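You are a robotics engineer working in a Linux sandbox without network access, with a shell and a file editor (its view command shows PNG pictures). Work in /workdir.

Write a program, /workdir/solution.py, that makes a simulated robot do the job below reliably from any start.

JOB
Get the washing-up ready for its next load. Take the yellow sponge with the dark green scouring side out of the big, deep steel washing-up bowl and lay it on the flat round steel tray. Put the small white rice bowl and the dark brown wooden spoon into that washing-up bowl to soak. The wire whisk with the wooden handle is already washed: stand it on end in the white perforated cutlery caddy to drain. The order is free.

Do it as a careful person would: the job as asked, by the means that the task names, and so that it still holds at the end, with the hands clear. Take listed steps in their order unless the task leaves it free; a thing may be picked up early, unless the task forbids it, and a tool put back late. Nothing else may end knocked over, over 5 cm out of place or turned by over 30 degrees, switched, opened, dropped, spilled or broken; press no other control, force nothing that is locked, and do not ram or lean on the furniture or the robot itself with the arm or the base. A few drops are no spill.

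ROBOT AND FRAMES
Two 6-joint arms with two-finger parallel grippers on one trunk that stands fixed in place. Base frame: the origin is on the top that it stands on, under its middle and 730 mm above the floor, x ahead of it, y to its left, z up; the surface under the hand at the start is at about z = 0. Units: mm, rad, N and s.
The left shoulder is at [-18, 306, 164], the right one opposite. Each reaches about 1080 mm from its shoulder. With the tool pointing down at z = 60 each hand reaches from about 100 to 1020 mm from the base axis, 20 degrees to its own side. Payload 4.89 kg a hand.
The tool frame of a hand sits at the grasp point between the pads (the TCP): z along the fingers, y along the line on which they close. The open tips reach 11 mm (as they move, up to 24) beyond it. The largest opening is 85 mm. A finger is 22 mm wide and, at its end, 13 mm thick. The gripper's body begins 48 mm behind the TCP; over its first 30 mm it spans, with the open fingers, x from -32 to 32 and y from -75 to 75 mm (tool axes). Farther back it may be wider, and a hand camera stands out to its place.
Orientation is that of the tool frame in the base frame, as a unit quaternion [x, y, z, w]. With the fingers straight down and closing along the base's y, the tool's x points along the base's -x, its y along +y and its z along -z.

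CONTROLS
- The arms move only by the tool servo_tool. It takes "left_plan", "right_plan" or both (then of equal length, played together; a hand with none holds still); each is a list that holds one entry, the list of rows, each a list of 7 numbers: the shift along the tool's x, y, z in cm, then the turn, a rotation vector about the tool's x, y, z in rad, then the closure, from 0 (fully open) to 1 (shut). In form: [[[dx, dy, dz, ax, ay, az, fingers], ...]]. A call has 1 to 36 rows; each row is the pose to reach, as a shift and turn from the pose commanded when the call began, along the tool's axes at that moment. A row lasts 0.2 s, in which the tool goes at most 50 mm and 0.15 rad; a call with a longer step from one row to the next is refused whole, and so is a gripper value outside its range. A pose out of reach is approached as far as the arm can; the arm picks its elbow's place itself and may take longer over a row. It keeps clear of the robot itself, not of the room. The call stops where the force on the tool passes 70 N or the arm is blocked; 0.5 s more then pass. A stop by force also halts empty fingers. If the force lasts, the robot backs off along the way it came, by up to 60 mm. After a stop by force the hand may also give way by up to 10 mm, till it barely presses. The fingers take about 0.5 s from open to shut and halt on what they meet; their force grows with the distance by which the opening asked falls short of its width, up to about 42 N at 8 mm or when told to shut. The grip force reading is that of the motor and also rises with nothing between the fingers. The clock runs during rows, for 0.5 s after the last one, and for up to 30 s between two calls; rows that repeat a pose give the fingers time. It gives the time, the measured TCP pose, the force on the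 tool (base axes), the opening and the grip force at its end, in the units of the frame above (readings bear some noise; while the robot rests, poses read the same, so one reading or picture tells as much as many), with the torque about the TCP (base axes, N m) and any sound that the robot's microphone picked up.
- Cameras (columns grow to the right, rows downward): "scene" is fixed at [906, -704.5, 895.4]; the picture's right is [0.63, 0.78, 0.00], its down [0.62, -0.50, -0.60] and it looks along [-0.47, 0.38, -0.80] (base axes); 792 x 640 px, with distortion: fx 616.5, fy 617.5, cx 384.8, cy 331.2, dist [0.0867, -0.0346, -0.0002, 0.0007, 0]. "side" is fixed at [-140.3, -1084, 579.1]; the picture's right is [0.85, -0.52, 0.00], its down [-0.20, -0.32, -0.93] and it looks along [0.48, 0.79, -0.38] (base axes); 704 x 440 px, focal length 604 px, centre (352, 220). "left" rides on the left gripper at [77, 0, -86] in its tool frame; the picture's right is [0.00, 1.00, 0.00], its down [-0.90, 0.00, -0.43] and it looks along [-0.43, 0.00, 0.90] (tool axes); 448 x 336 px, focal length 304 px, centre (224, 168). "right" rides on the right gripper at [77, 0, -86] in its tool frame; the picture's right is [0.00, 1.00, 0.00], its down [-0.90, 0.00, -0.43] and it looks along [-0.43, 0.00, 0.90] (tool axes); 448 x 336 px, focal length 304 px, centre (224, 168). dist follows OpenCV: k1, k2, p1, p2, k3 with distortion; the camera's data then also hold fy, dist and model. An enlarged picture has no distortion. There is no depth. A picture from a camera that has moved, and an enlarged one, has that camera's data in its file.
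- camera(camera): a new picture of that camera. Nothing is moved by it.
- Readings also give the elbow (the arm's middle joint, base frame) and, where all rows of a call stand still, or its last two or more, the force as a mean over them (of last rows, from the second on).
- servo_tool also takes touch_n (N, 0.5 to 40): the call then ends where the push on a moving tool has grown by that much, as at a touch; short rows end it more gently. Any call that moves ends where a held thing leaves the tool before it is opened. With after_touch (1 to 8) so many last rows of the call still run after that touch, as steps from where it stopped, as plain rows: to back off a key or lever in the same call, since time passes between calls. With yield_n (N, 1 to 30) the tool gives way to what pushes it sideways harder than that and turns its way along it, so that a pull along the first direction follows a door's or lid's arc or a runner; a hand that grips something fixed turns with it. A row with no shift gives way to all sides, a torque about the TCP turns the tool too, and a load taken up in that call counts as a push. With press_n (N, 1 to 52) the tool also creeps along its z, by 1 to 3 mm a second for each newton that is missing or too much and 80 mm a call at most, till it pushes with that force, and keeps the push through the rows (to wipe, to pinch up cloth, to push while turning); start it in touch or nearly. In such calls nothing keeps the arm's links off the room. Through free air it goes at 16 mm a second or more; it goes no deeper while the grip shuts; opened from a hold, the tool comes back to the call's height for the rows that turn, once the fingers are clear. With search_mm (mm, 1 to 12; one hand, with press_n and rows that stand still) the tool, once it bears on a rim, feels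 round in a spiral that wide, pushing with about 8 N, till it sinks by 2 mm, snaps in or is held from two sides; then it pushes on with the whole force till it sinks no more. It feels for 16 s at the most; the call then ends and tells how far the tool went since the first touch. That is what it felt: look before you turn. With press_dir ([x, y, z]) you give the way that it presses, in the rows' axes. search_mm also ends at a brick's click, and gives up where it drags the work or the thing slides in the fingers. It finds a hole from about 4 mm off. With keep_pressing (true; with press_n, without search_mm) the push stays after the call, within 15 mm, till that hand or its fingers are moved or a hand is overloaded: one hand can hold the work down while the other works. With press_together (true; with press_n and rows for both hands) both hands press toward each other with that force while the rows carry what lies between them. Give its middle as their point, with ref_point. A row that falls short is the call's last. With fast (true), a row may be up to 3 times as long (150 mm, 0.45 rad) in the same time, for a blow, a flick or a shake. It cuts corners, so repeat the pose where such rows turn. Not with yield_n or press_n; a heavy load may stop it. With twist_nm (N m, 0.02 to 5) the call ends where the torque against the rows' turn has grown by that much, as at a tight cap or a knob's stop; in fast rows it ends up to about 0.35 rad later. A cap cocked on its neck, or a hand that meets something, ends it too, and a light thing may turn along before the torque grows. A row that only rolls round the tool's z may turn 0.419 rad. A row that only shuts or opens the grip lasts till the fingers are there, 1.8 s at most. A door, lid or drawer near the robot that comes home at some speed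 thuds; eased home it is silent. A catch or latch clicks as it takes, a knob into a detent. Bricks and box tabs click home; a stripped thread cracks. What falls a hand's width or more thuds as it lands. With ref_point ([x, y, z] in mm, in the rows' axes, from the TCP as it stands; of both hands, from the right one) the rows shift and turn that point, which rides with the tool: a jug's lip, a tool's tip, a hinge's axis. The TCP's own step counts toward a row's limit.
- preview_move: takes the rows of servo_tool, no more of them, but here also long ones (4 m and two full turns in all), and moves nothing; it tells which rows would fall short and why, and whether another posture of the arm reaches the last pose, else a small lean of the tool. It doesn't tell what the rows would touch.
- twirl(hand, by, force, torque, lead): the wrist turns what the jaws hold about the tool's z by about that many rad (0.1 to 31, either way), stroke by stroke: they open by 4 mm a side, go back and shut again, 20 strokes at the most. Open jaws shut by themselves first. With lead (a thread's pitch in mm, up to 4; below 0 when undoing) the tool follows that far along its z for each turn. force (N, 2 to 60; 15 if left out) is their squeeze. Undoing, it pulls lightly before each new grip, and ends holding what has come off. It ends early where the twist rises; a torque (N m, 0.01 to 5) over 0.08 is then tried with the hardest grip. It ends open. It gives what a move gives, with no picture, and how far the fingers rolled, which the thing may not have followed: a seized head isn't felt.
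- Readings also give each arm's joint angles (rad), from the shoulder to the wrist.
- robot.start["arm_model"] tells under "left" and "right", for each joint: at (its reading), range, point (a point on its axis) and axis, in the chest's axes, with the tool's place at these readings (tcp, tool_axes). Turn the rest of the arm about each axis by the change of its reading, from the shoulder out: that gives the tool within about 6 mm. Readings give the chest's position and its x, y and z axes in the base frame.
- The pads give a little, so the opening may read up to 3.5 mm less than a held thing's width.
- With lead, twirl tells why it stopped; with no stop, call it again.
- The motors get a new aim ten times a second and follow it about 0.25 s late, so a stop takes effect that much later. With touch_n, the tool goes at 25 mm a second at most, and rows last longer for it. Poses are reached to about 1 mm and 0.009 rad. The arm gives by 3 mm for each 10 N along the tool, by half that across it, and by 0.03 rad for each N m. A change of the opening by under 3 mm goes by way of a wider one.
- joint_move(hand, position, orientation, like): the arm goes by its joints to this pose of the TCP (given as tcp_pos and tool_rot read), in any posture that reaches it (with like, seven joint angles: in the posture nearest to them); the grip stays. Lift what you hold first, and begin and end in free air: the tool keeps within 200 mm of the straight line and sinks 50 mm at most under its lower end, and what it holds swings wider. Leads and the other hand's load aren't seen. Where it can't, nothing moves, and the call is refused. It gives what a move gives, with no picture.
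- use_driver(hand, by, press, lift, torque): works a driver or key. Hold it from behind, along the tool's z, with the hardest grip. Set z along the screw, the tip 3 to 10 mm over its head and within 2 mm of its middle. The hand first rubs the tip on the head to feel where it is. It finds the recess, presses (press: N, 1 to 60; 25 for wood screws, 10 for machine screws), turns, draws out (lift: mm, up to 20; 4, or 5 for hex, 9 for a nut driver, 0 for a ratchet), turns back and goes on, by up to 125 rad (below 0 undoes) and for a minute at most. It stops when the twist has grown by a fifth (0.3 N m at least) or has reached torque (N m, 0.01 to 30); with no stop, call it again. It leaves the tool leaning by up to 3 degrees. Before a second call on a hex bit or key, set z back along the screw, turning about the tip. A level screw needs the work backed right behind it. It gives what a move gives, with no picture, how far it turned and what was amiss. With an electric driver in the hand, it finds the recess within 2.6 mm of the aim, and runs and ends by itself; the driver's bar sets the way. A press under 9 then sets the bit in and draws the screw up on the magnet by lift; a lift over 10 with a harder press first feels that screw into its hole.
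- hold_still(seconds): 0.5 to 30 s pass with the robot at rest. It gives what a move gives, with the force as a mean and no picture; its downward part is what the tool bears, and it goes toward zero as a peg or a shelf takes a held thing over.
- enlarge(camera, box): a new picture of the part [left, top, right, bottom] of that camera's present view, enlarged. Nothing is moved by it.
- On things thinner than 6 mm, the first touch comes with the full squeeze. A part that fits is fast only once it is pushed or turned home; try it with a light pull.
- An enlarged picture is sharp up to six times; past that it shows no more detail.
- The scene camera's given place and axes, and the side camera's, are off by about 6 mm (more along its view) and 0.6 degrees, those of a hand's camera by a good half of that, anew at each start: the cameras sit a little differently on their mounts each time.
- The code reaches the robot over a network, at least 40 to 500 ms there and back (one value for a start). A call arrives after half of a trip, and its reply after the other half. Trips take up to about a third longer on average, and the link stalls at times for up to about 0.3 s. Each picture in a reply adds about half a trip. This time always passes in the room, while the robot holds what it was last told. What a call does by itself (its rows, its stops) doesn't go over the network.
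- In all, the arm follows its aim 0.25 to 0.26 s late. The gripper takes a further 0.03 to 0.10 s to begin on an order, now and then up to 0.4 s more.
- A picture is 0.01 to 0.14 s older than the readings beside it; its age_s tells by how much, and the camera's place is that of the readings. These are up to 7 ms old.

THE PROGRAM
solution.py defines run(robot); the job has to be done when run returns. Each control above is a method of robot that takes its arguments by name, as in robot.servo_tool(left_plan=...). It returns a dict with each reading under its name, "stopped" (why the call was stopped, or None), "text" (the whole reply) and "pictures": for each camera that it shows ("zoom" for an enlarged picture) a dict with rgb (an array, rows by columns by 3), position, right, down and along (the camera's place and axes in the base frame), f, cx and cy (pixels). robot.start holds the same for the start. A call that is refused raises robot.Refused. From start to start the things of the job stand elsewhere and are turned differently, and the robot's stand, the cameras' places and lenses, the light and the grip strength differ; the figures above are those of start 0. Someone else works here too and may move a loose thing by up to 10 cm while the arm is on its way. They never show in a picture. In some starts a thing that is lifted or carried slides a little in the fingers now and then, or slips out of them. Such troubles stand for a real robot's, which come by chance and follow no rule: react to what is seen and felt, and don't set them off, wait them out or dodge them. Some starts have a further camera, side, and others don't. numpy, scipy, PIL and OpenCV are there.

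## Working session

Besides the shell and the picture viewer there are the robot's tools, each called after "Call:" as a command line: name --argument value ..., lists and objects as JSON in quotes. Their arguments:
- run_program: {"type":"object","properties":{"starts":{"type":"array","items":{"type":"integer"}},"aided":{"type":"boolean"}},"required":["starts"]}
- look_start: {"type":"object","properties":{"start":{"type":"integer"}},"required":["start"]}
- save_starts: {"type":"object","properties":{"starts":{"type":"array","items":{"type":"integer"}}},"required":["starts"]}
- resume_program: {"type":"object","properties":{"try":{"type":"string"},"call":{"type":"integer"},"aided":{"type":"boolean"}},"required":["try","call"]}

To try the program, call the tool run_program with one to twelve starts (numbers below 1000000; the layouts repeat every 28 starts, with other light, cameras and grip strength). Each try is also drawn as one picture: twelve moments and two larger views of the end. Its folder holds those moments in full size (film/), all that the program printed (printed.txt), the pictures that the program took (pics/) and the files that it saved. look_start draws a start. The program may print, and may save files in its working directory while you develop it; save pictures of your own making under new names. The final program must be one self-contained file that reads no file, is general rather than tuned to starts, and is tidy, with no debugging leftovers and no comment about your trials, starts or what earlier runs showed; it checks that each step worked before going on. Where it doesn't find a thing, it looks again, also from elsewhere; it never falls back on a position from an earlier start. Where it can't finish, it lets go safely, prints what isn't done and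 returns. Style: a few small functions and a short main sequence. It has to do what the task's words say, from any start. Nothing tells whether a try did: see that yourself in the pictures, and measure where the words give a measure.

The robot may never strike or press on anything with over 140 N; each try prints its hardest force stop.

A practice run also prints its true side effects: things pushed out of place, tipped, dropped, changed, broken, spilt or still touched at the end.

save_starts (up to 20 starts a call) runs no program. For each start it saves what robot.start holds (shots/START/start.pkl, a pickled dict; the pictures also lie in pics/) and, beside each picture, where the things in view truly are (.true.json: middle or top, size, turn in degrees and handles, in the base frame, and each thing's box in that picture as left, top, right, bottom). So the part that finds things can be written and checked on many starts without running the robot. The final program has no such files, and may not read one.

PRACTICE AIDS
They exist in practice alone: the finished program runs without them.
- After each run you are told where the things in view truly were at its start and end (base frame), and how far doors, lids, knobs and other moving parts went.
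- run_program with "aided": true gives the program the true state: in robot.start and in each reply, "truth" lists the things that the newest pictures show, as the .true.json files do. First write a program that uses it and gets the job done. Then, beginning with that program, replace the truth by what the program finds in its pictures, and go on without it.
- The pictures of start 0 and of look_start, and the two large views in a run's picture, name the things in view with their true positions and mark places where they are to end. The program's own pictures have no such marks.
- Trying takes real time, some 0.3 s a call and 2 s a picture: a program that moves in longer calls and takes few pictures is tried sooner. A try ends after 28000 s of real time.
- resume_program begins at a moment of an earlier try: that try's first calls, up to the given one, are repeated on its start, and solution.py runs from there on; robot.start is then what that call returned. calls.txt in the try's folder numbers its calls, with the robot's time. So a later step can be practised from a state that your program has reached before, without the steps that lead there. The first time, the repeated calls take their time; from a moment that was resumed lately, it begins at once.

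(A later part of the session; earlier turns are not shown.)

```bash
cd /workdir && cat src/d_see.py src/d2_col.py src/e_hand.py src/shim_log.py mk.sh ll.sh
```

```text
# ---------------------------------------------------------------- what the hand's camera shows

CAMERA = frame((77, 0, -86), Y, np.array([-0.43, 0, 0.902]))
MOUNT_ERRORS = np.array(list(product(range(-13, 14), repeat=3)))
CELL = 2.0
AREA = np.dstack(np.meshgrid(CELL * np.arange(576) - 200, CELL * np.arange(640) - 860))


class View:
    """A picture from the hand, with its colours taken relative to the table's and the robot itself left out."""

    def __init__(self, picture, mount_error, gap):
        given = frame(np.array(picture['position']), np.array(picture['right']), np.array(picture['along']))
        self.tool, self.axes, self.focal = given @ np.linalg.inv(CAMERA), given[:3, :3].T, picture['f']
        self.eye = given[:3, 3] + self.tool[:3, :3] @ mount_error
        self.middle = np.array([picture['cx'], picture['cy']]) - 0.5
        rgb = picture['rgb'].astype(np.float32)
        pixels = (np.dstack(np.indices(rgb.shape[:2])[::-1]) - self.middle) / self.focal
        self.rays = unit(np.dstack([pixels, np.ones(rgb.shape[:2])]) @ self.axes)
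        self.open = np.ones(rgb.shape[:2], bool)
        for *centre, radius in robot_balls(self.tool, gap) - (*self.eye, 0):
            if length(centre) > radius + 20:
                self.open &= self.rays @ centre < np.sqrt(dot(centre, centre) - radius ** 2)
        self.inner = cv2.erode(self.open.astype(np.uint8), np.ones((5, 5)), borderValue=0) > 0
        grey = self.open & (np.ptp(rgb, axis=2) < 0.2 * rgb[..., 1])
        self.rgb = rgb / (np.median(rgb[grey], axis=0) if grey.any() else np.float32(150))
        self.light = np.log(self.rgb.mean(axis=2) + 0.2)

    def project(self, points):
        """Pixels, and how many pixels a millimetre spans there."""
        local = (points - self.eye) @ self.axes.T
        scale = self.focal / np.maximum(local[..., 2], 1)
        return self.middle + local[..., :2] * scale[..., None], scale

    def on_level(self, rays, height):
        return self.eye + rays * (height - self.eye[2]) / np.minimum(rays[..., 2:], -0.05)

    def from_above(self, image, height):
        """An image of this view as a map of the area at this height."""
        lens = np.array([[self.focal, 0, self.middle[0]], [0, self.focal, self.middle[1]], Z])
        grid = np.column_stack([CELL * X, CELL * Y, np.r_[AREA[0, 0], height] - self.eye])
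        return cv2.warpPerspective(image.astype(np.float32), lens @ self.axes @ grid, AREA.shape[1::-1],
                                   flags=cv2.INTER_LINEAR | cv2.WARP_INVERSE_MAP)

    def sample(self, image, points):
        pixels = self.project(points)[0].astype(np.float32).reshape(-1, points.shape[-2], 2)
        return cv2.remap(np.asarray(image, np.float32), pixels, None, cv2.INTER_LINEAR).reshape(points.shape[:-1])

    def share_shown(self, pose, points):
        return self.sample(self.inner, placed(pose, points)).mean()


def robot_balls(tool, gap):
    """Balls (base frame) that cover what the camera can see of the robot."""
    fingers = [(x, s * (gap / 2 + 5 + 0.3 * back), tip_reach(gap) - 4 - back, 9 + 0.2 * back)
               for s, x, back in product((-1, 1), (-7, 0, 7), range(0, 60, 6))]
    hand = np.vstack([fingers, hand_balls(gap)[12:29] + (0, 0, 0, 6)])
    side, elbow = (part[0] for part in skeleton(joints_of(tool[None]))[:2])
    body = [(*point, radius) for a, b, radius in MAST + own_links(side, elbow) if np.isfinite(b).all()
            for point in np.linspace(a, b, int(2 * length(b - a) / radius) + 2)]
    return np.vstack([np.column_stack([placed(tool, hand[:, :3]), hand[:, 3]]), body])


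def mount_scores(picture):
    """How well each offset of the camera from its given place fits the edges of the fully open pads."""
    view = View(picture, np.zeros(3), 85)
    edges = [((9, 42.5, 11), (-9, 42.5, 11), -Y), ((-11, 42.5, 8), (-11, 42.5, -22), -Y),
             ((11, 44, 11), (11, 48, 11), Z), ((11, 44, 8), (11, 44, -22), Y)]
    sides = [np.vstack([(np.linspace(a, b, 8) + step * across) * (1, finger, 1)
                        for (a, b, across), finger in product(edges, (-1, 1))]) for step in (0.7, -0.7)]
    image = np.log(cv2.GaussianBlur(view.rgb.mean(axis=2), (0, 0), 0.8) + 0.1)
    bright, dark = (view.sample(image, placed(view.tool, points - MOUNT_ERRORS[:, None])) for points in sides)
    return np.tanh(2 * (bright - dark)).sum(axis=1)


# ---------------------------------------------------------------- finding the vessels by their rims

# For each height, the radii of the edges there, below 0 where it gets darker outward; and the match that counts.
RIMS = {'basin': {137: (146, 154, -160, 164)}, 'tray': {40: (-132, 140, -147), 4: (-51, 56, -93)},
        'caddy': {106: (3, -11)}, 'bowl': {60: (63.5, -68)}, 'jug': {144: (59,), 3: (-38, 42)}}
MATCH_NEEDED = {'basin': 0.4, 'tray': 0.35, 'caddy': 0.5, 'bowl': 0.36, 'jug': 0.5}


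def slopes(image):
    """The slope at each pixel as a complex number, with all clear edges counting the same."""
    slope = cv2.Sobel(image, cv2.CV_32F, 1, 0) + np.complex64(1j) * cv2.Sobel(image, cv2.CV_32F, 0, 1)
    return slope / np.hypot(np.abs(slope), np.float32(0.15))


@cache
def rim_spectrum(name, height, yaw):
    cells = np.fft.ifftshift(AREA - AREA[len(AREA) // 2, AREA.shape[1] // 2], axes=(0, 1))
    radius = radius_round(cells @ turn(Z, yaw)[:2, :2], CORES.get(name, 0)).astype(np.float32)
    weight = sum(np.sign(edge) * np.exp(-((radius - abs(edge)) / 1.6) ** 2) for edge in RIMS[name][height])
    return fft2((slopes(radius) * weight / np.abs(weight).sum()).astype(np.complex64)).conj()


def find_vessel(view, name, known):
    """Its pose and how sure that is, from 1 up. A part of the rim will do where the vessel was known to stand."""
    yaws, spectra = range(0, 90, 6) if name in CORES else [0], 0
    for height in RIMS[name]:
        blur = max(0.3 * CELL * view.focal / max(view.eye[2] - height, 60), 0.4)
        level = view.from_above(cv2.GaussianBlur(view.light, (0, 0), blur), height)
        plain = view.from_above(view.open & (np.ptp(view.rgb, axis=2) < 0.3), height)
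        edges = fft2(slopes(level) * (cv2.blur(plain, (3, 3)) > 0.99))
        spectra += edges * np.array([rim_spectrum(name, height, yaw) for yaw in yaws])
    matches = ifft2(spectra).real / len(RIMS[name])
    turned, row, column = np.unravel_index(matches.argmax(), matches.shape)
    pose, sureness = shift(*AREA[row, column]) @ turn(Z, yaws[turned]), matches.max() / MATCH_NEEDED[name]
    if name == 'bowl' and known is not None and length((pose - known)[:3, 3]) < 12:
        sureness /= max(view.share_shown(pose, circle(66, 40, 60)), 0.4)
    return pose, sureness


# ---------------------------------------------------------------- finding the other things by their colours

# How a thing can lie: its middle's height, its top's, its roll, and the least and most length and width it shows.
WAYS_TO_LIE = {'sponge': [(41, 77, 0, (100, 150), (22, 90)), (17, 34, -90, (95, 150), (55, 100))],
               'spoon': [(3, 4, 0, (110, 260), (18, 50))], 'whisk': [(8.5, 9, 0, (64, 125), (11, 32))]}
MISFIT_ALLOWED = {'sponge': 0.9, 'spoon': 0.7, 'whisk': 0.7}


@cache
def coloured_part(name):
    """Balls (x, y, z, radius) that outline the part of a thing that is told by its colour."""
    if name == 'sponge':
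        grid = np.array(list(product(*(np.linspace(-1, 1, count) for count in (21, 4, 13)))))
        angle, radius, z = (grid[(np.abs(grid) == 1).sum(axis=1) > 1] * (0.428, 11, 33.5) + 132 * Y).T
        return np.column_stack([radius * np.sin(angle), radius * np.cos(angle) - 132, z, np.full(len(z), 3)])
    z, radius = {'spoon': ((5, 130, 154, 165, 176, 190), (5.7, 3.5, 4, 12, 15.5, 11)),
                 'whisk': ((6, 20, 60, 81), (7.5, 8.5, 8.5, 6))}[name]
    return np.array([(0, 0, h, np.interp(h, z, radius)) for h in np.arange(z[0], z[-1] + 1, 3)])


def colour_masks(view, name):
    """Where the picture has the colour of a thing, from faintly (as under water) to clearly."""
    light = np.log(cv2.GaussianBlur(view.rgb, (0, 0), 0.6) + 0.1)
    red, yellow = light[..., 0] - light[..., 1], light[..., 1] - light[..., 2]
    if name == 'cup':
        tint, levels = yellow, [1.1]
    elif name == 'sponge':
        tint, levels = np.maximum(-red, yellow / 2) * ((red < 0.1) & (yellow > 0.03) & (yellow < 1.1)), [0.1, 0.15, 0.22]
    else:
        tint, levels = red * ((yellow > 0.53 * red) == (name == 'whisk')), [0.02, 0.045, 0.09, 0.16, 0.26]
    return [((tint > level) & view.open).astype(np.uint8) for level in levels]


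class Patch:
    """A patch of a thing's colour in a view."""

    def __init__(self, view, contour, away):
        self.view, self.away, self.rays = view, away, view.rays[contour[:, 1], contour[:, 0]]
        outline = contour[view.inner[contour[:, 1], contour[:, 0]]]
        self.outline, self.whole = outline[::len(outline) // 90 + 1], len(outline) == len(contour)

    def rectangle(self, height):
        """The pose, the length and the width of a level rectangle round it."""
        middle, sizes, degrees = cv2.minAreaRect(self.view.on_level(self.rays, height)[:, :2].astype(np.float32))
        return shift(*middle) @ turn(Z, degrees + 90 * np.argmax(sizes)), max(sizes), min(sizes)

    def misfits(self, centres, radii):
        """How far its outline is from that of some balls, and how far each ball lies from the colour."""
        pixels, scale = self.view.project(centres)
        outline = ((length(self.outline[:, None] - pixels) + 0.5) / scale - radii).min(axis=1)
        return np.r_[outline, self.view.sample(self.away, centres) / scale] / (1 + 1 / scale.mean())


def patches_of(view, name):
    for mask in colour_masks(view, name):
        away = cv2.distanceTransform(view.open & (1 - mask), cv2.DIST_L2, 3)
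        contours = cv2.findContours(mask, cv2.RETR_EXTERNAL, cv2.CHAIN_APPROX_NONE)[0]
        patches = [Patch(view, contour[:, 0], away) for contour in contours if cv2.contourArea(contour) > 120]
        yield from (patch for patch in patches if len(patch.outline) > 20)


def centre_of(name, pose):
    return placed(pose, coloured_part(name)[:, :3]).mean(axis=0) if name in WAYS_TO_LIE else pose[:3, 3]


def fitted(name, pose, patch, leeway):
    """The pose near this one that fits the patch best, and how good the fit is, from 1 up.
    The leeway is for shifts (mm) and turns (degrees) along the base's axes."""
    balls, pivot = coloured_part(name), centre_of(name, pose)

    def moved(change):
        step = change * leeway
        return shift(*pivot + step[:3]) @ turn(step[3:], 1) @ shift(*-pivot) @ pose

    def misfits(change):
        return np.r_[patch.misfits(placed(moved(change), balls[:, :3]), balls[:, 3]), change]

    best = least_squares(misfits, np.zeros(6), lambda change: approx_fprime(change, misfits, 0.3 / np.array(leeway)),
                         loss='soft_l1', max_nfev=15, ftol=0.01)
    return moved(best.x), MISFIT_ALLOWED[name] * len(patch.outline) / (2 * best.cost + 1)


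def lying_poses(name, patch):
    """Ways in which the thing could lie on a level surface to give the patch."""
    for height, top, roll, lengths, widths in WAYS_TO_LIE[name]:
        level, long, wide = patch.rectangle(top)
        if lengths[0] < long < lengths[1] and widths[0] < wide < widths[1]:
            lying = turn(X, roll) if name == 'sponge' else frame(-coloured_part(name)[:, 2].mean() * X, Z, X)
            yield from (level @ turn(Z, flip) @ shift(z=height) @ lying for flip in (0, 180))


def wires_shown(view, whisk):
    """How much more of fine lines there is where the whisk's wires would be than beside them."""
    across, along = np.meshgrid(np.arange(-24, 25, 1.5), np.arange(90, 172, 2))
    points = placed(whisk, np.dstack([0 * along, across, along]))
    lines = np.tanh(np.abs(np.diff(view.sample(view.light, points), 2)) / 0.08)
    inside = (np.abs(across) <= np.interp(along, (104, 135), (3, 10)))[:, 1:-1]
    return (lines[inside].mean() - lines[~inside].mean()) * (view.sample(view.inner, points).mean() > 0.8)


def surest(sightings):
    return max(sightings, key=lambda sighting: sighting[1], default=(None, 0))


def find_coloured(view, name, known):
    """Its pose and how sure that is, from 1 up. A part of the thing will do where it was known to lie."""
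    outline, fresh, followed = coloured_part(name)[:, :3], [], []
    for patch in patches_of(view, name):
        for guess in lying_poses(name, patch):
            pose, sureness = fitted(name, guess, patch, (30, 30, 0.05, 0.05, 0.05, 20))
            wires = wires_shown(view, pose) / 0.07 if name == 'whisk' else 1
            if min(sureness, wires) >= 1 and view.share_shown(pose, outline) > 0.9:
                fresh.append((pose, sureness * wires))
        if known is not None and np.median(patch.misfits(placed(known, outline), 0)[:len(patch.outline)]) < 20:
            pose, sureness = fitted(name, known, patch, (2, 2, 0.05, 0.05, 0.05, 2))
            if length(placed(pose - known, outline)).max() < 15:
                followed.append((pose, sureness))
    return surest(fresh or followed)


def handle_shows_in(view, caddy):
    """Whether the view looks down into the caddy and the whisk's handle shows in its opening."""
    rim = ((view.on_level(view.rays, 107) - caddy[:3, 3]) @ caddy[:3, :3])[..., :2]
    handle = colour_masks(view, 'whisk')[2] & (radius_round(rim, CORES['caddy']) < 11)
    return unit(view.eye - caddy[:3, 3])[2] > 0.96 and handle.sum() * (view.eye[2] / view.focal) ** 2 > 100


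def find(view, name, things):
    """Where the view shows a thing, and how sure that is; less than 1 does not count."""
    if name in RIMS:
        return find_vessel(view, name, things.get(name))
    if name == 'cup':
        boxes = (patch.rectangle(70) for patch in patches_of(view, name) if patch.whole)
        return surest([(pose, 2 * wide / long) for pose, long, wide in boxes if 55 < wide < long < 170])
    if name == 'whisk' and 'caddy' in things and handle_shows_in(view, things['caddy']):
        return things['caddy'], np.inf
    return find_coloured(view, name, things.get(name))


# ---------------------------------------------------------------- moving the hand

class Hand:
    """One arm, with its latest readings."""

    def __init__(self, robot, side):
        self.robot, self.side, self.state, self.opening = robot, side, robot.start, 85

    def read(self, name):
        return self.state[f'{self.side}_{name}']

    @property
    def pose(self):
        pose = shift(*self.read('tcp_pos'))
        pose[:3, :3] = Rotation.from_quat(self.read('tool_rot')).as_matrix()
        return pose

    def holds_something(self):
        return self.read('finger_gap') > self.opening + 1.2

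    def play(self, steps, **stops):
        """One call: poses in the tool's own axes. Returns why it stopped early, or None."""
        steps = np.asarray(steps)
        rows = np.column_stack([steps[:, :3, 3] / 10, Rotation.from_matrix(steps[:, :3, :3]).as_rotvec(),
                                np.full(len(steps), 1 - self.opening / 85)])
        try:
            self.state = self.robot.servo_tool(**{f'{self.side}_plan': [rows.tolist()]}, **stops)
        except self.robot.Refused as refusal:
            raise Retry(f'a move was refused: {refusal}') from refusal
        return self.state['stopped']

    def follow(self, poses):
        """Go through the poses in free air."""
        for part in np.array_split(poses, len(poses) // 34 + 1):
            stopped = self.play(np.linalg.inv(self.pose) @ np.concatenate([part, part[-1:]]))
            if stopped or length(self.pose[:3, 3] - part[-1, :3, 3]) > 12:
                raise Retry(stopped or 'the arm did not arrive')

    def go(self, goal, step=20.0):
        self.follow(straight(self.pose, goal, step))

    def feel(self, goal, force=4, step=5.0):
        """Go gently toward the goal. Returns whether something stopped the hand on the way."""
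        poses = straight(self.pose, goal, step)
        return any(self.play(np.linalg.inv(self.pose) @ part, touch_n=force)
                   for part in np.array_split(poses, len(poses) // 36 + 1))

    def set_opening(self, opening):
        self.opening = opening
        self.play([np.eye(4)] * 3)


import json,time as _time
LOG=open('log.txt','w',buffering=1); RECORD=open('looks.jsonl','w',buffering=1)
def log(*a): print(*a,file=LOG)
_play=Hand.play
def _logged(self,steps,**k):
    r=_play(self,steps,**k); log('  ',self.state['time'],len(steps),k or '',self.read('tcp_pos'),'F',self.read('contact_force'),'gap',self.read('finger_gap'),self.read('gripper_force'),(r or '')[:90],[l for l in self.state['text'].split('\n') if 'sound' in l or 'heard' in l] or ''); return r
Hand.play=_logged
def brief(name,p): return f"{centre_of(name,p).round().astype(int).tolist()} yaw {np.degrees(np.arctan2(*p[1::-1,2 if name in HALF_THICKNESS else 0])):.0f}"
_find=find; PIC=[0]
def find(view,name,things):
    p,s=_find(view,name,things)
    if s>=1 or name in WANT: log(f'      see {name} {s:.1f}',brief(name,p) if p is not None else '')
    return p,s
WANT=set()
_snap=Observer.snap
def snap(self):
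    p=_snap(self); PIC[0]+=1; log(f'    PIC {PIC[0]}',np.round(p['position']),'mount',MOUNT_ERRORS[self.mount_votes.argmax()])
    print(json.dumps(dict(gap=self.hand.read('finger_gap'),mount=MOUNT_ERRORS[self.mount_votes.argmax()].tolist(),things={k:v.round(3).tolist() for k,v in self.things.items()})),file=RECORD)
    return p
Observer.snap=snap
def _wrap(cls,fn):
    f=getattr(cls,fn)
    def g(self,*a):
        log('==',fn,*[x for x in a if isinstance(x,(str,int))])
        if fn in('locate','confirm'): WANT.clear(); WANT.add(a[0])
        try: return f(self,*a)
        except Retry as e: log('!! RETRY in',fn,e); raise
    setattr(cls,fn,g)
for _f in ('locate','confirm'): _wrap(Observer,_f)
for _f in ('advance','take','put','drag','recover'): _wrap(Worker,_f)
def _plan(f):
    def g(name,things,tried):
        t=_time.process_time(); p=f(name,things,tried)
        log('  PLAN',f.__name__,name,f'{p.cost:.0f}',p.grasp and (p.grasp.pose[:3,3].round().tolist(),p.grasp[1:3],round(float(p.grasp.cost)),'tilt',round(np.degrees(np.arccos(-(things[name]@p.grasp.pose)[2,2]))),p.end[:3,3].round().tolist()),f'{_time.process_time()-t:.1f}s'); return p
    return g
plan_carry=_plan(plan_carry); plan_drag=_plan(plan_drag)
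#!/bin/sh
cd /workdir; python3 build.py a_geom b_arm c_plan d_see d2_col e_hand f_job "$@"; python3 -m py_compile solution.py
#!/bin/bash
sed -e "s/; the commanded pose.*//" -e "s/the force on the tool changed by.*/TOUCH/" -e "s/ (right hand)//" -e "s/\.0\b//g" -e "s/'touch_n': //" -e "s/  */ /g" $1/log.txt | cut -c1-${2:-200}
```

Call:
run_program --starts '[0,1]'

```text
start 0: the program ran to its end; ended at 320 s after 98 calls; force stops 0; side effects: none; picture: runs/018_start0/film.png
truly, at the start (base frame, mm): scouring sponge middle [645.0, -521.0, 41.0]; round steel tray top [585.0, -200.0, 3.0], turned -90.0 degrees; rice bowl middle [65.0, -146.0, 31.0], turned -167.0 degrees; steel washing bowl top [595.0, -527.0, 3.0], turned -90.0 degrees; wooden eating spoon middle [255.0, -431.0, 4.0], turned 45.0 degrees; wire egg whisk middle [388.0, -246.0, 9.0], turned -90.0 degrees; cutlery caddy top [302.0, -214.0, 2.0], turned 67.0 degrees; lid middle [595.0, 255.0, 282.0], turned 90.0 degrees; measuring jug middle [500.0, 120.0, 73.0], turned 60.0 degrees; plastic cup middle [400.0, -750.0, 56.0], turned -90.0 degrees; steel washing bowl middle [595.0, -507.0, 69.0], turned -90.0 degrees; olive oil bottle middle [595.0, 255.0, 144.0], turned 90.0 degrees
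truly, at the end (base frame, mm): scouring sponge middle [596.0, -217.0, 24.0]; round steel tray top [583.0, -198.0, 3.0], turned -90.0 degrees; rice bowl middle [608.0, -526.0, 35.0], turned 23.0 degrees; steel washing bowl top [595.0, -527.0, 3.0], turned -90.0 degrees; wooden eating spoon middle [571.0, -496.0, 8.0], turned 59.0 degrees; wire egg whisk middle [311.0, -212.0, 92.0], turned 65.0 degrees; cutlery caddy top [302.0, -214.0, 2.0], turned 67.0 degrees; spray bottle trigger middle [198.0, 442.0, 225.0], turned to -0.0 degrees (shut 0.0, open 20.0); cutlery caddy middle [304.0, -210.0, 54.0], turned 66.0 degrees; spray bottle middle [230.0, 460.0, 135.0], turned 30.0 degrees; round steel tray middle [583.0, -198.0, 20.0], turned -90.0 degrees; lid middle [595.0, 255.0, 282.0], turned 90.0 degrees
truly, parts that move: spray bottle trigger turns from 0 (shut) to 20 (open) degrees: -0 at the start, -0 to -0 on the way, -0 at the end
All done.

start 1: the program ran to its end; ended at 352 s after 120 calls; force stops 0; side effects: none; picture: runs/018_start1/film.png
truly, at the start (base frame, mm): scouring sponge middle [645.0, -421.0, 41.0]; round steel tray top [585.0, -100.0, 3.0], turned -90.0 degrees; rice bowl middle [130.0, -232.0, 31.0], turned -177.0 degrees; steel washing bowl top [595.0, -427.0, 3.0], turned -90.0 degrees; wooden eating spoon middle [253.0, -43.0, 4.0], turned -132.0 degrees; wire egg whisk middle [380.0, -129.0, 9.0], turned 90.0 degrees; cutlery caddy top [326.0, -461.0, 2.0], turned 69.0 degrees; plastic cup middle [400.0, -650.0, 56.0], turned -90.0 degrees; chopping board middle [515.0, -893.0, 160.0], turned 0.0 degrees; cutlery caddy middle [328.0, -456.0, 54.0], turned 68.0 degrees; chopping board middle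 [525.0, -893.0, 160.0], turned 0.0 degrees; round steel tray middle [585.0, -100.0, 20.0], turned -90.0 degrees; steel washing bowl middle [595.0, -407.0, 69.0], turned -90.0 degrees; lid middle [595.0, 355.0, 282.0], turned 90.0 degrees
truly, at the end (base frame, mm): scouring sponge middle [603.0, -100.0, 24.0]; round steel tray top [585.0, -100.0, 3.0], turned -90.0 degrees; rice bowl middle [581.0, -424.0, 35.0], turned -107.0 degrees; steel washing bowl top [595.0, -427.0, 3.0], turned -90.0 degrees; wooden eating spoon middle [591.0, -367.0, 8.0], turned 174.0 degrees; wire egg whisk middle [327.0, -461.0, 92.0], turned 117.0 degrees; cutlery caddy top [326.0, -461.0, 2.0], turned 69.0 degrees; cutlery caddy middle [328.0, -456.0, 54.0], turned 68.0 degrees; spray bottle trigger middle [198.0, 542.0, 225.0], turned to -0.0 degrees (shut 0.0, open 20.0); plastic cup middle [400.0, -650.0, 56.0], turned -90.0 degrees; steel washing bowl middle [595.0, -407.0, 69.0], turned -90.0 degrees; lid middle [595.0, 355.0, 282.0], turned 90.0 degrees; spray bottle middle [230.0, 560.0, 135.0], turned 30.0 degrees
truly, parts that move: spray bottle trigger turns from 0 (shut) to 20 (open) degrees: -0 at the start, -0 to -0 on the way, -0 at the end
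sponge: the sponge has moved
spoon: the spoon has moved
spoon: the spoon did not come to rest in the basin
All done.
```

View /workdir/runs/018_start1/film.png

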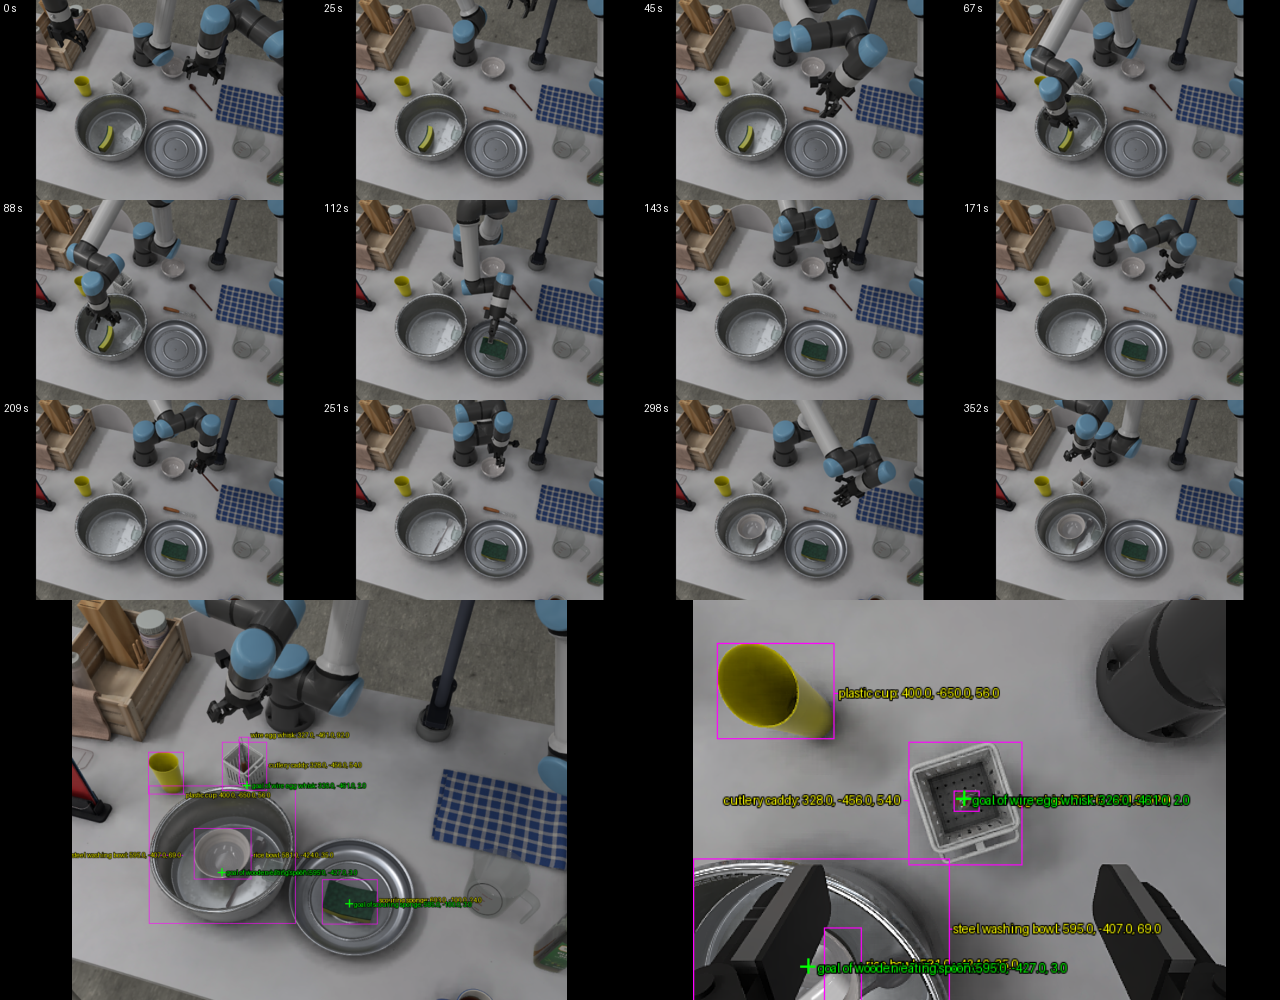

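```bash
cd /workdir; ./ll.sh runs/018_start1 150
```

```text
 8.7 17 [329.6, 560.2, 479.9] F [-0.2, 0.6, 0.2] gap 85.3 0.1 
 12.9 18 [600.8, -417.8, 489.8] F [-0.8, 0.4, -1.2] gap 85.2 0 
 PIC 1 [ 602. -450. 601.] mount [-2 -1 8]
 16.3 11 [419.3, -615.3, 452.2] F [-0.3, 0.4, -0.6] gap 85.2 0 
 PIC 2 [ 400. -639. 563.] mount [-2 -1 8]
 20.7 12 [289.6, -346.4, 424.7] F [0.9, -0.4, 0.7] gap 85.2 0.1 
 PIC 3 [ 291. -378. 536.] mount [-2 -1 8]
 25.2 13 [61.2, -153.5, 392.6] F [-0.4, 0.9, 0.3] gap 85.2 0 
 PIC 4 [ 91. -170. 503.] mount [-2 -1 8]
 33.8 11 [309.7, -82.2, 408.1] F [-0.9, 0.2, -0.6] gap 85.2 0.1 
 PIC 5 [ 323. -112. 519.] mount [-2 -1 7]
 38.9 10 [443.4, 118.5, 470.2] F [0.5, -0.4, -0.6] gap 85.2 0.1 
 PIC 6 [473. 103. 581.] mount [-2 -1 7]
 44.5 11 [608.8, -97.3, 451.2] F [-0.1, -0.5, 0.3] gap 85.2 0 
 PIC 7 [ 622. -128. 562.] mount [-2 -1 7]
 see basin 1.5 [598, -410, 0] yaw 0
 see tray 1.4 [588, -102, 0] yaw 0
 see tray 1.6 [590, -100, 0] yaw 0
 see tray 1.9 [590, -102, 0] yaw 0
 see caddy 1.6 [330, -462, 0] yaw 66
 see caddy 1.1 [328, -464, 0] yaw 66
 see caddy 1.6 [330, -462, 0] yaw 66
 see bowl 1.2 [134, -234, 0] yaw 0
 see bowl 1.6 [136, -234, 0] yaw 0
 see bowl 2 [136, -234, 0] yaw 0
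 see jug 1.6 [498, 208, 0] yaw 0
 see cup 1.6 [386, -667, 0] yaw 90
 see cup 1.6 [402, -652, 0] yaw 76
 see sponge 4.7 [649, -422, 41] yaw -0
 see spoon 1.3 [595, -894, 3] yaw 125
 see spoon 7 [260, -39, 3] yaw -133
 see spoon 7.7 [259, -41, 3] yaw -133
 see whisk 5 [381, -172, 9] yaw 87
 see whisk 14 [381, -173, 8] yaw 89
 see whisk 11.1 [382, -170, 8] yaw 90
== advance sponge 0
== locate tray
 56.1 8 [592.1, -71.2, 294.5] F [-0.9, 0, 0.4] gap 85.2 0.1 
 PIC 8 [ 594. -103. 405.] mount [-2 -1 7]
 see tray 1.7 [590, -104, 0] yaw 0
 see whisk 26.1 [381, -175, 8] yaw 89
== locate sponge
 61.5 13 [669.9, -395.7, 255.4] F [0.9, 0.2, -0.7] gap 85.2 0 
 PIC 9 [ 651. -420. 366.] mount [-2 -1 7]
 see sponge 3 [647, -422, 41] yaw -0
 PLAN plan_carry sponge 14 ([0, 0, 39], (60, 12), 0, 'tilt', 0, [578, -104, 63]) 0.3s
== take sponge
 66.8 12 [645.6, -415.3, 190.6] F [-0.2, -0.4, -0.4] gap 60 0.1 
 69.8 12 {4} [646.2, -415.2, 134.5] F [-0.4, 0.7, 0.5] gap 60 0.1 
== confirm sponge
 PIC 10 [ 571. -415. 221.] mount [-2 -1 7]
 see sponge 0.2 [652, -423, 41] yaw -2
!! RETRY in confirm the sponge has moved
!! RETRY in take the sponge has moved
!! RETRY in advance the sponge has moved
== recover
 71.7 4 [644.8, -414.7, 191.1] F [0.1, 0.4, 0.7] gap 60 0.1 
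== advance sponge 1
== locate tray
 75.5 15 [600.2, -135, 300] F [0.4, 0.5, 0.9] gap 85.3 0.1 
 PIC 11 [ 590. -104. 411.] mount [-2 -1 7]
 see tray 1.8 [588, -100, 0] yaw 0
 see spoon 11.5 [257, -40, 3] yaw -132
 see whisk 22.8 [379, -173, 8] yaw 89
== locate sponge
 82.1 13 [648, -453.9, 249.2] F [-1.1, 1, 0.1] gap 85.3 0 
 PIC 12 [ 650. -421. 360.] mount [-2 -1 7]
 see sponge 3.2 [647, -420, 41] yaw 0
 PLAN plan_carry sponge 26 ([-24, 0, 39], (60, 12), 12, 'tilt', 0, [576, -124, 63]) 0.3s
== take sponge
 88.3 18 [623.6, -412.9, 194.7] F [0.9, 0, 0.2] gap 60 0.1 
 91.3 12 {4} [622.7, -411.2, 134.9] F [-0.3, 0.6, -0.6] gap 60 0 
== confirm sponge
 PIC 13 [ 701. -411. 221.] mount [-2 -1 7]
 see sponge 1.5 [649, -421, 41] yaw -0
 94.5 10 {4} [624.7, -413, 88.6] F [-0.5, 0.2, -0.7] gap 60 0 
 96.6 8 {3} [623.9, -414, 79.9] F [-0.3, 0.7, 0.2] gap 60 0.1 
 98.4 3 [623.9, -414, 80.5] F [0.2, -1.3, 1.9] gap 14.7 8.1 
 101 10 [622.9, -413.5, 246] F [-1.1, -0.5, -0.7] gap 14.7 8.1 
== put
 105.8 21 [577.1, -124.5, 225.7] F [0.9, -0.1, -0.7] gap 14.7 8.2 
 111.5 26 {4} [575.1, -125.9, 97.9] F [0, -0.2, -0.7] gap 14.7 7.6 
 113.1 5 {4} [576.5, -122.9, 75.4] F [0.3, -0.1, -0.7] gap 14.7 8 
 117.3 18 {2} [575.1, -123.9, 50] F [-1.5, 0, 1.5] gap 14.7 7.7 
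 118.9 3 [575.5, -123.7, 49.7] F [0.5, 0, -0.1] gap 74.9 0.1 
 120.6 6 [561.3, -125, 45.3] F [0.5, 0.1, 0.5] gap 74.9 0 
 123 9 [560.9, -124.9, 201.4] F [0, 0.1, -1.3] gap 74.9 0.1 
== locate sponge
 126 11 [588.5, -124.7, 238.8] F [-0.5, -0.1, 0.6] gap 84.8 0 
 PIC 14 [ 611. -100. 350.] mount [-2 -1 7]
 see tray 1.3 [588, -100, 0] yaw 0
 see sponge 8.8 [605, -97, 24] yaw 91
== advance spoon 0
== locate basin
 134.1 12 [568.1, -415.8, 336.4] F [0.6, 0.3, -0.3] gap 84.8 0.1 
 PIC 15 [ 602. -411. 447.] mount [-2 -1 7]
 see basin 1.3 [598, -406, 0] yaw 0
== locate spoon
 142.6 18 [244.9, -70.5, 213.7] F [-0.1, -0.8, -1] gap 84.8 0 
 PIC 16 [258. -40. 324.] mount [-2 -1 7]
 see spoon 15.3 [257, -39, 3] yaw -132
 PLAN plan_carry spoon 49 ([22, 0, 91], (28, 0), 8, 'tilt', 12, [604, -379, 69]) 1.5s
== take spoon
 154.4 29 [259.6, -35.9, 191.4] F [0.6, 1.1, -0.1] gap 28.1 0.1 
 159.6 23 {4} [260.8, -36.6, 82.3] F [0.3, 0.2, -0.1] gap 28.1 0.1 
== confirm spoon
 PIC 17 [224. -79. 183.] mount [-2 -1 7]
 see spoon 6.4 [257, -41, 3] yaw -132
 162.8 10 {4} [260.4, -37.5, 34.9] F [-0.1, 0.4, 0.5] gap 28.1 0.1 
 165.3 13 {3} [261.3, -36.7, 25.6] F [0.4, 0.4, 0.3] gap 28.1 0.1 stopped in row 10: TOUCH
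 166.9 3 [261.4, -36.7, 26.1] F [0.9, -0.3, 1.6] gap 9.9 30 
== confirm spoon
 PIC 18 [224. -79. 126.] mount [-2 -1 7]
 see spoon 0.9 [257, -41, 3] yaw -127
!! RETRY in confirm the spoon has moved
!! RETRY in take the spoon has moved
!! RETRY in advance the spoon has moved
== recover
 168.8 3 [261.2, -36.8, 25.6] F [-0.2, -0.1, 0.4] gap 28.1 0.1 
 171.4 10 [260.9, -35.4, 191.3] F [0.6, 0.3, 0.8] gap 28.1 0 
== advance spoon 1
== locate basin
 176.4 20 [630.7, -414, 341.4] F [0, 0.4, -0.4] gap 85.1 0.1 
 PIC 19 [ 600. -408. 452.] mount [-2 -1 7]
 see basin 1.4 [596, -406, 0] yaw 0
== locate spoon
 185 20 [275.3, -12.3, 216.4] F [0.5, 0.1, 0.4] gap 85.1 0 
 PIC 20 [256. -37. 327.] mount [-2 -1 7]
 see spoon 13.7 [258, -43, 3] yaw -133
 see whisk 5.8 [380, -176, 9] yaw 90
 PLAN plan_carry spoon 54 ([22, 0, 135], (28, 0), 2, 'tilt', 0, [566, -378, 54]) 1.2s
== take spoon
 193.2 8 [232.8, -71.2, 192.4] F [0.1, 0.7, 0] gap 27.6 0 
 198.4 23 {4} [234.4, -71.6, 79.2] F [-0.3, -0.8, -0.5] gap 27.6 0.1 
== confirm spoon
 PIC 21 [ 184. -127. 166.] mount [-2 -1 7]
 see spoon 7.1 [258, -42, 3] yaw -133
 201.4 10 {4} [232.6, -70.7, 34.8] F [0.2, 0.6, -0.5] gap 27.6 0 
 203.9 14 {3} [232.2, -70.3, 23.8] F [-0.4, 0.3, 0.3] gap 27.6 0.2 stopped in row 10: TOUCH
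 205.5 3 [232.3, -70.1, 24.2] F [0.6, 0.2, 1.4] gap 9.8 30.1 
== confirm spoon
 PIC 22 [ 182. -126. 111.] mount [-2 -1 7]
 see spoon 3.7 [260, -43, 3] yaw -129
 208.9 11 [230.7, -70, 203.3] F [0.4, 0.4, 0.9] gap 9.8 29.6 
== put
 212.9 17 [565.7, -379.1, 228.5] F [0.2, 0.1, 0.7] gap 9.8 30 
 219.1 28 {4} [569.1, -377.4, 86.5] F [-0.1, -0.6, 0.3] gap 9.8 29.8 
 220.7 5 {4} [565.1, -378.7, 66.7] F [0.4, 0.5, 0] gap 0.1 24.2 
 221.4 18 {2} [565.1, -378.7, 66.7] F [-1, 0, -0.2] gap 0.1 24.2 stopped in row 1: the held thing left the tool
!! RETRY in put the spoon did not come to rest in the basin
!! RETRY in advance the spoon did not come to rest in the basin
== recover
 222.6 3 [565.1, -378.6, 66.7] F [-0.4, 0.4, 0.4] gap 0.1 24.1 
 223.9 3 [565.1, -378.6, 66.7] F [0.2, 0.4, -0.1] gap 27.6 0 
 226.1 8 [564.6, -378.5, 192] F [-0.4, 1, -0.7] gap 27.6 0.1 
== advance spoon 2
== locate spoon
 228.4 6 [622.2, -346.8, 214.2] F [-0.4, 0.2, -0.2] gap 85.3 0.1 
 PIC 23 [ 592. -352. 325.] mount [-2 -1 7]
 see spoon 5.3 [594, -367, 3] yaw 174
== advance bowl 0
== locate basin
 233.2 7 [627.7, -399.9, 338.9] F [0.6, 0.3, -0.6] gap 85.3 0 
 PIC 24 [ 598. -405. 450.] mount [-2 -1 7]
 see basin 1.3 [596, -408, 0] yaw 0
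 see whisk 6.4 [380, -175, 9] yaw 90
== locate bowl
 240.9 19 [160.6, -206.6, 249.7] F [-0.2, -0.2, 1.3] gap 85.3 0.2 
 PIC 25 [ 141. -231. 360.] mount [-2 -1 7]
 see bowl 1.6 [134, -234, 0] yaw 0
 PLAN plan_carry bowl 37 ([55, 32, 59], (36, 0), 0, 'tilt', 10, [584, -366, 62]) 1.5s
== take bowl
 251.2 21 [189.9, -202.6, 196.1] F [-0.4, 0, -0.4] gap 35.9 0 
 255.1 17 {4} [187.9, -202.2, 113.9] F [-0.5, -0.6, 0.7] gap 35.3 0.1 
== confirm bowl
 PIC 26 [ 164. -128. 199.] mount [-2 -1 7]
 see bowl 1.5 [134, -234, 0] yaw 0
 258 10 {4} [188.7, -203, 67.4] F [1, 0.6, -0.4] gap 35.3 0 
 260.2 8 {3} [188.6, -202.4, 57.9] F [0.4, 0.3, 0] gap 35.3 0 
 261.5 3 [188.1, -202.5, 59.7] F [-3.3, -1.2, 7.4] gap 9 30.1 
 264.1 10 [185.4, -206.4, 227.1] F [0.2, 0.5, -2.3] gap 5.7 29.1 
== put
 267.9 16 [584.7, -362.2, 224.6] F [0, -0.1, -1.9] gap 4.6 27.2 
 273.7 26 {4} [584.3, -367.8, 95.9] F [-0.5, -0.7, -1.3] gap 4.6 27.3 
 275.5 5 {4} [583.9, -366.6, 78.1] F [-0.1, 1, 0.3] gap 4.3 27.2 stopped in row 5: TOUCH
 276.9 3 [583.9, -367, 77.9] F [0, -2.3, -0.2] gap 35.6 0 
 277.9 2 [583.9, -367, 77.9] F [-0.3, -3.1, -0.3] gap 35.6 0.2 
 279.8 7 [583.2, -366.6, 196] F [0.4, -0.4, 0.4] gap 36.1 0.1 
== locate bowl
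 282.4 8 [613.6, -436.9, 269.3] F [-0.5, 0, -0.3] gap 85 0 
 PIC 27 [ 583. -430. 380.] mount [-2 -1 7]
 see bowl 1.8 [584, -426, 0] yaw 0
== advance whisk 0
== locate caddy
 287.2 11 [359.5, -479.1, 261.2] F [0, -0.9, -0.6] gap 85 0 
 PIC 28 [ 334. -463. 372.] mount [-2 -1 7]
 see caddy 1.6 [328, -462, 0] yaw 66
 see whisk 9.9 [379, -174, 9] yaw 89
== locate whisk
 292.5 13 [409.8, -157.6, 227.2] F [-0.2, 1.6, -0.8] gap 85 0.1 
 PIC 29 [ 383. -174. 338.] mount [-2 -1 7]
 see whisk 27.9 [379, -174, 9] yaw 90
 PLAN plan_carry whisk 34 ([16, 0, 158], (34, 0), 19, 'tilt', 35, [326, -439, 161]) 0.3s
== take whisk
 298.3 13 [379.5, -57.2, 192.3] F [-0.3, 0.8, 0.1] gap 34.4 0 
 303.5 23 {4} [381.8, -61.5, 78.3] F [-0.5, 0.4, -0.7] gap 34.4 0.1 
== confirm whisk
 PIC 30 [384. -75. 193.] mount [-2 -1 7]
 see whisk 47.6 [380, -177, 8] yaw 90
 306.5 10 {4} [379.4, -63.9, 32.4] F [-0.3, 0.1, -0.1] gap 34.4 0.1 
 308.9 13 {3} [380.3, -62.9, 25.3] F [0.4, -0.9, 0] gap 34.4 0 stopped in row 9: TOUCH
 310.2 3 [380.4, -62.6, 26.2] F [-0.3, 1.2, 2.9] gap 19.4 29.9 
== confirm whisk
 PIC 31 [382. -76. 141.] mount [-2 -1 7]
 see whisk 5.2 [380, -177, 8] yaw 90
 313.2 10 [380, -61.2, 194.4] F [0.5, -1.5, -0.8] gap 19.4 30.3 
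== put
 320 31 [326.8, -440.4, 329.4] F [0, -0.5, 1] gap 19.4 29.7 
 325.9 27 {4} [325, -438.7, 196.2] F [0.3, -0.6, -0.3] gap 19.4 30.3 
 327.5 5 {4} [325.6, -437.6, 172.3] F [-0.5, -0.8, -0.4] gap 19.4 29.9 
 330.4 18 {2} [326, -438.5, 158.8] F [-0.2, -0.9, 1.5] gap 19.4 29.8 stopped in row 11: TOUCH
 331.8 3 [326, -438.5, 158.8] F [-0.3, -0.7, 0] gap 34 0 
 333.6 6 [322.7, -401.3, 185.6] F [-0.1, -0.5, 0.4] gap 34 0 
 334.7 3 [322.1, -402.6, 205.6] F [0.3, -0.1, 0.7] gap 34 0 
== locate whisk
 341.4 28 [349.1, -437.6, 261.9] F [0.2, -0.6, -0.4] gap 85.2 0.2 
 PIC 32 [ 331. -462. 373.] mount [-2 -1 7]
 see caddy 1.7 [328, -462, 0] yaw 66
 see whisk 0 
 348.8 5 [348.7, -437.1, 222.4] F [-0.7, -0.5, 1.3] gap 85.2 0.1 
 PIC 33 [ 329. -461. 333.] mount [-2 -1 7]
 see caddy 1.6 [328, -462, 0] yaw 66
 see whisk inf [328, -462, 44] yaw 0
 352.4 6 [350, -437.7, 319] F [0, 0, 0.3] gap 85.2 0 
```

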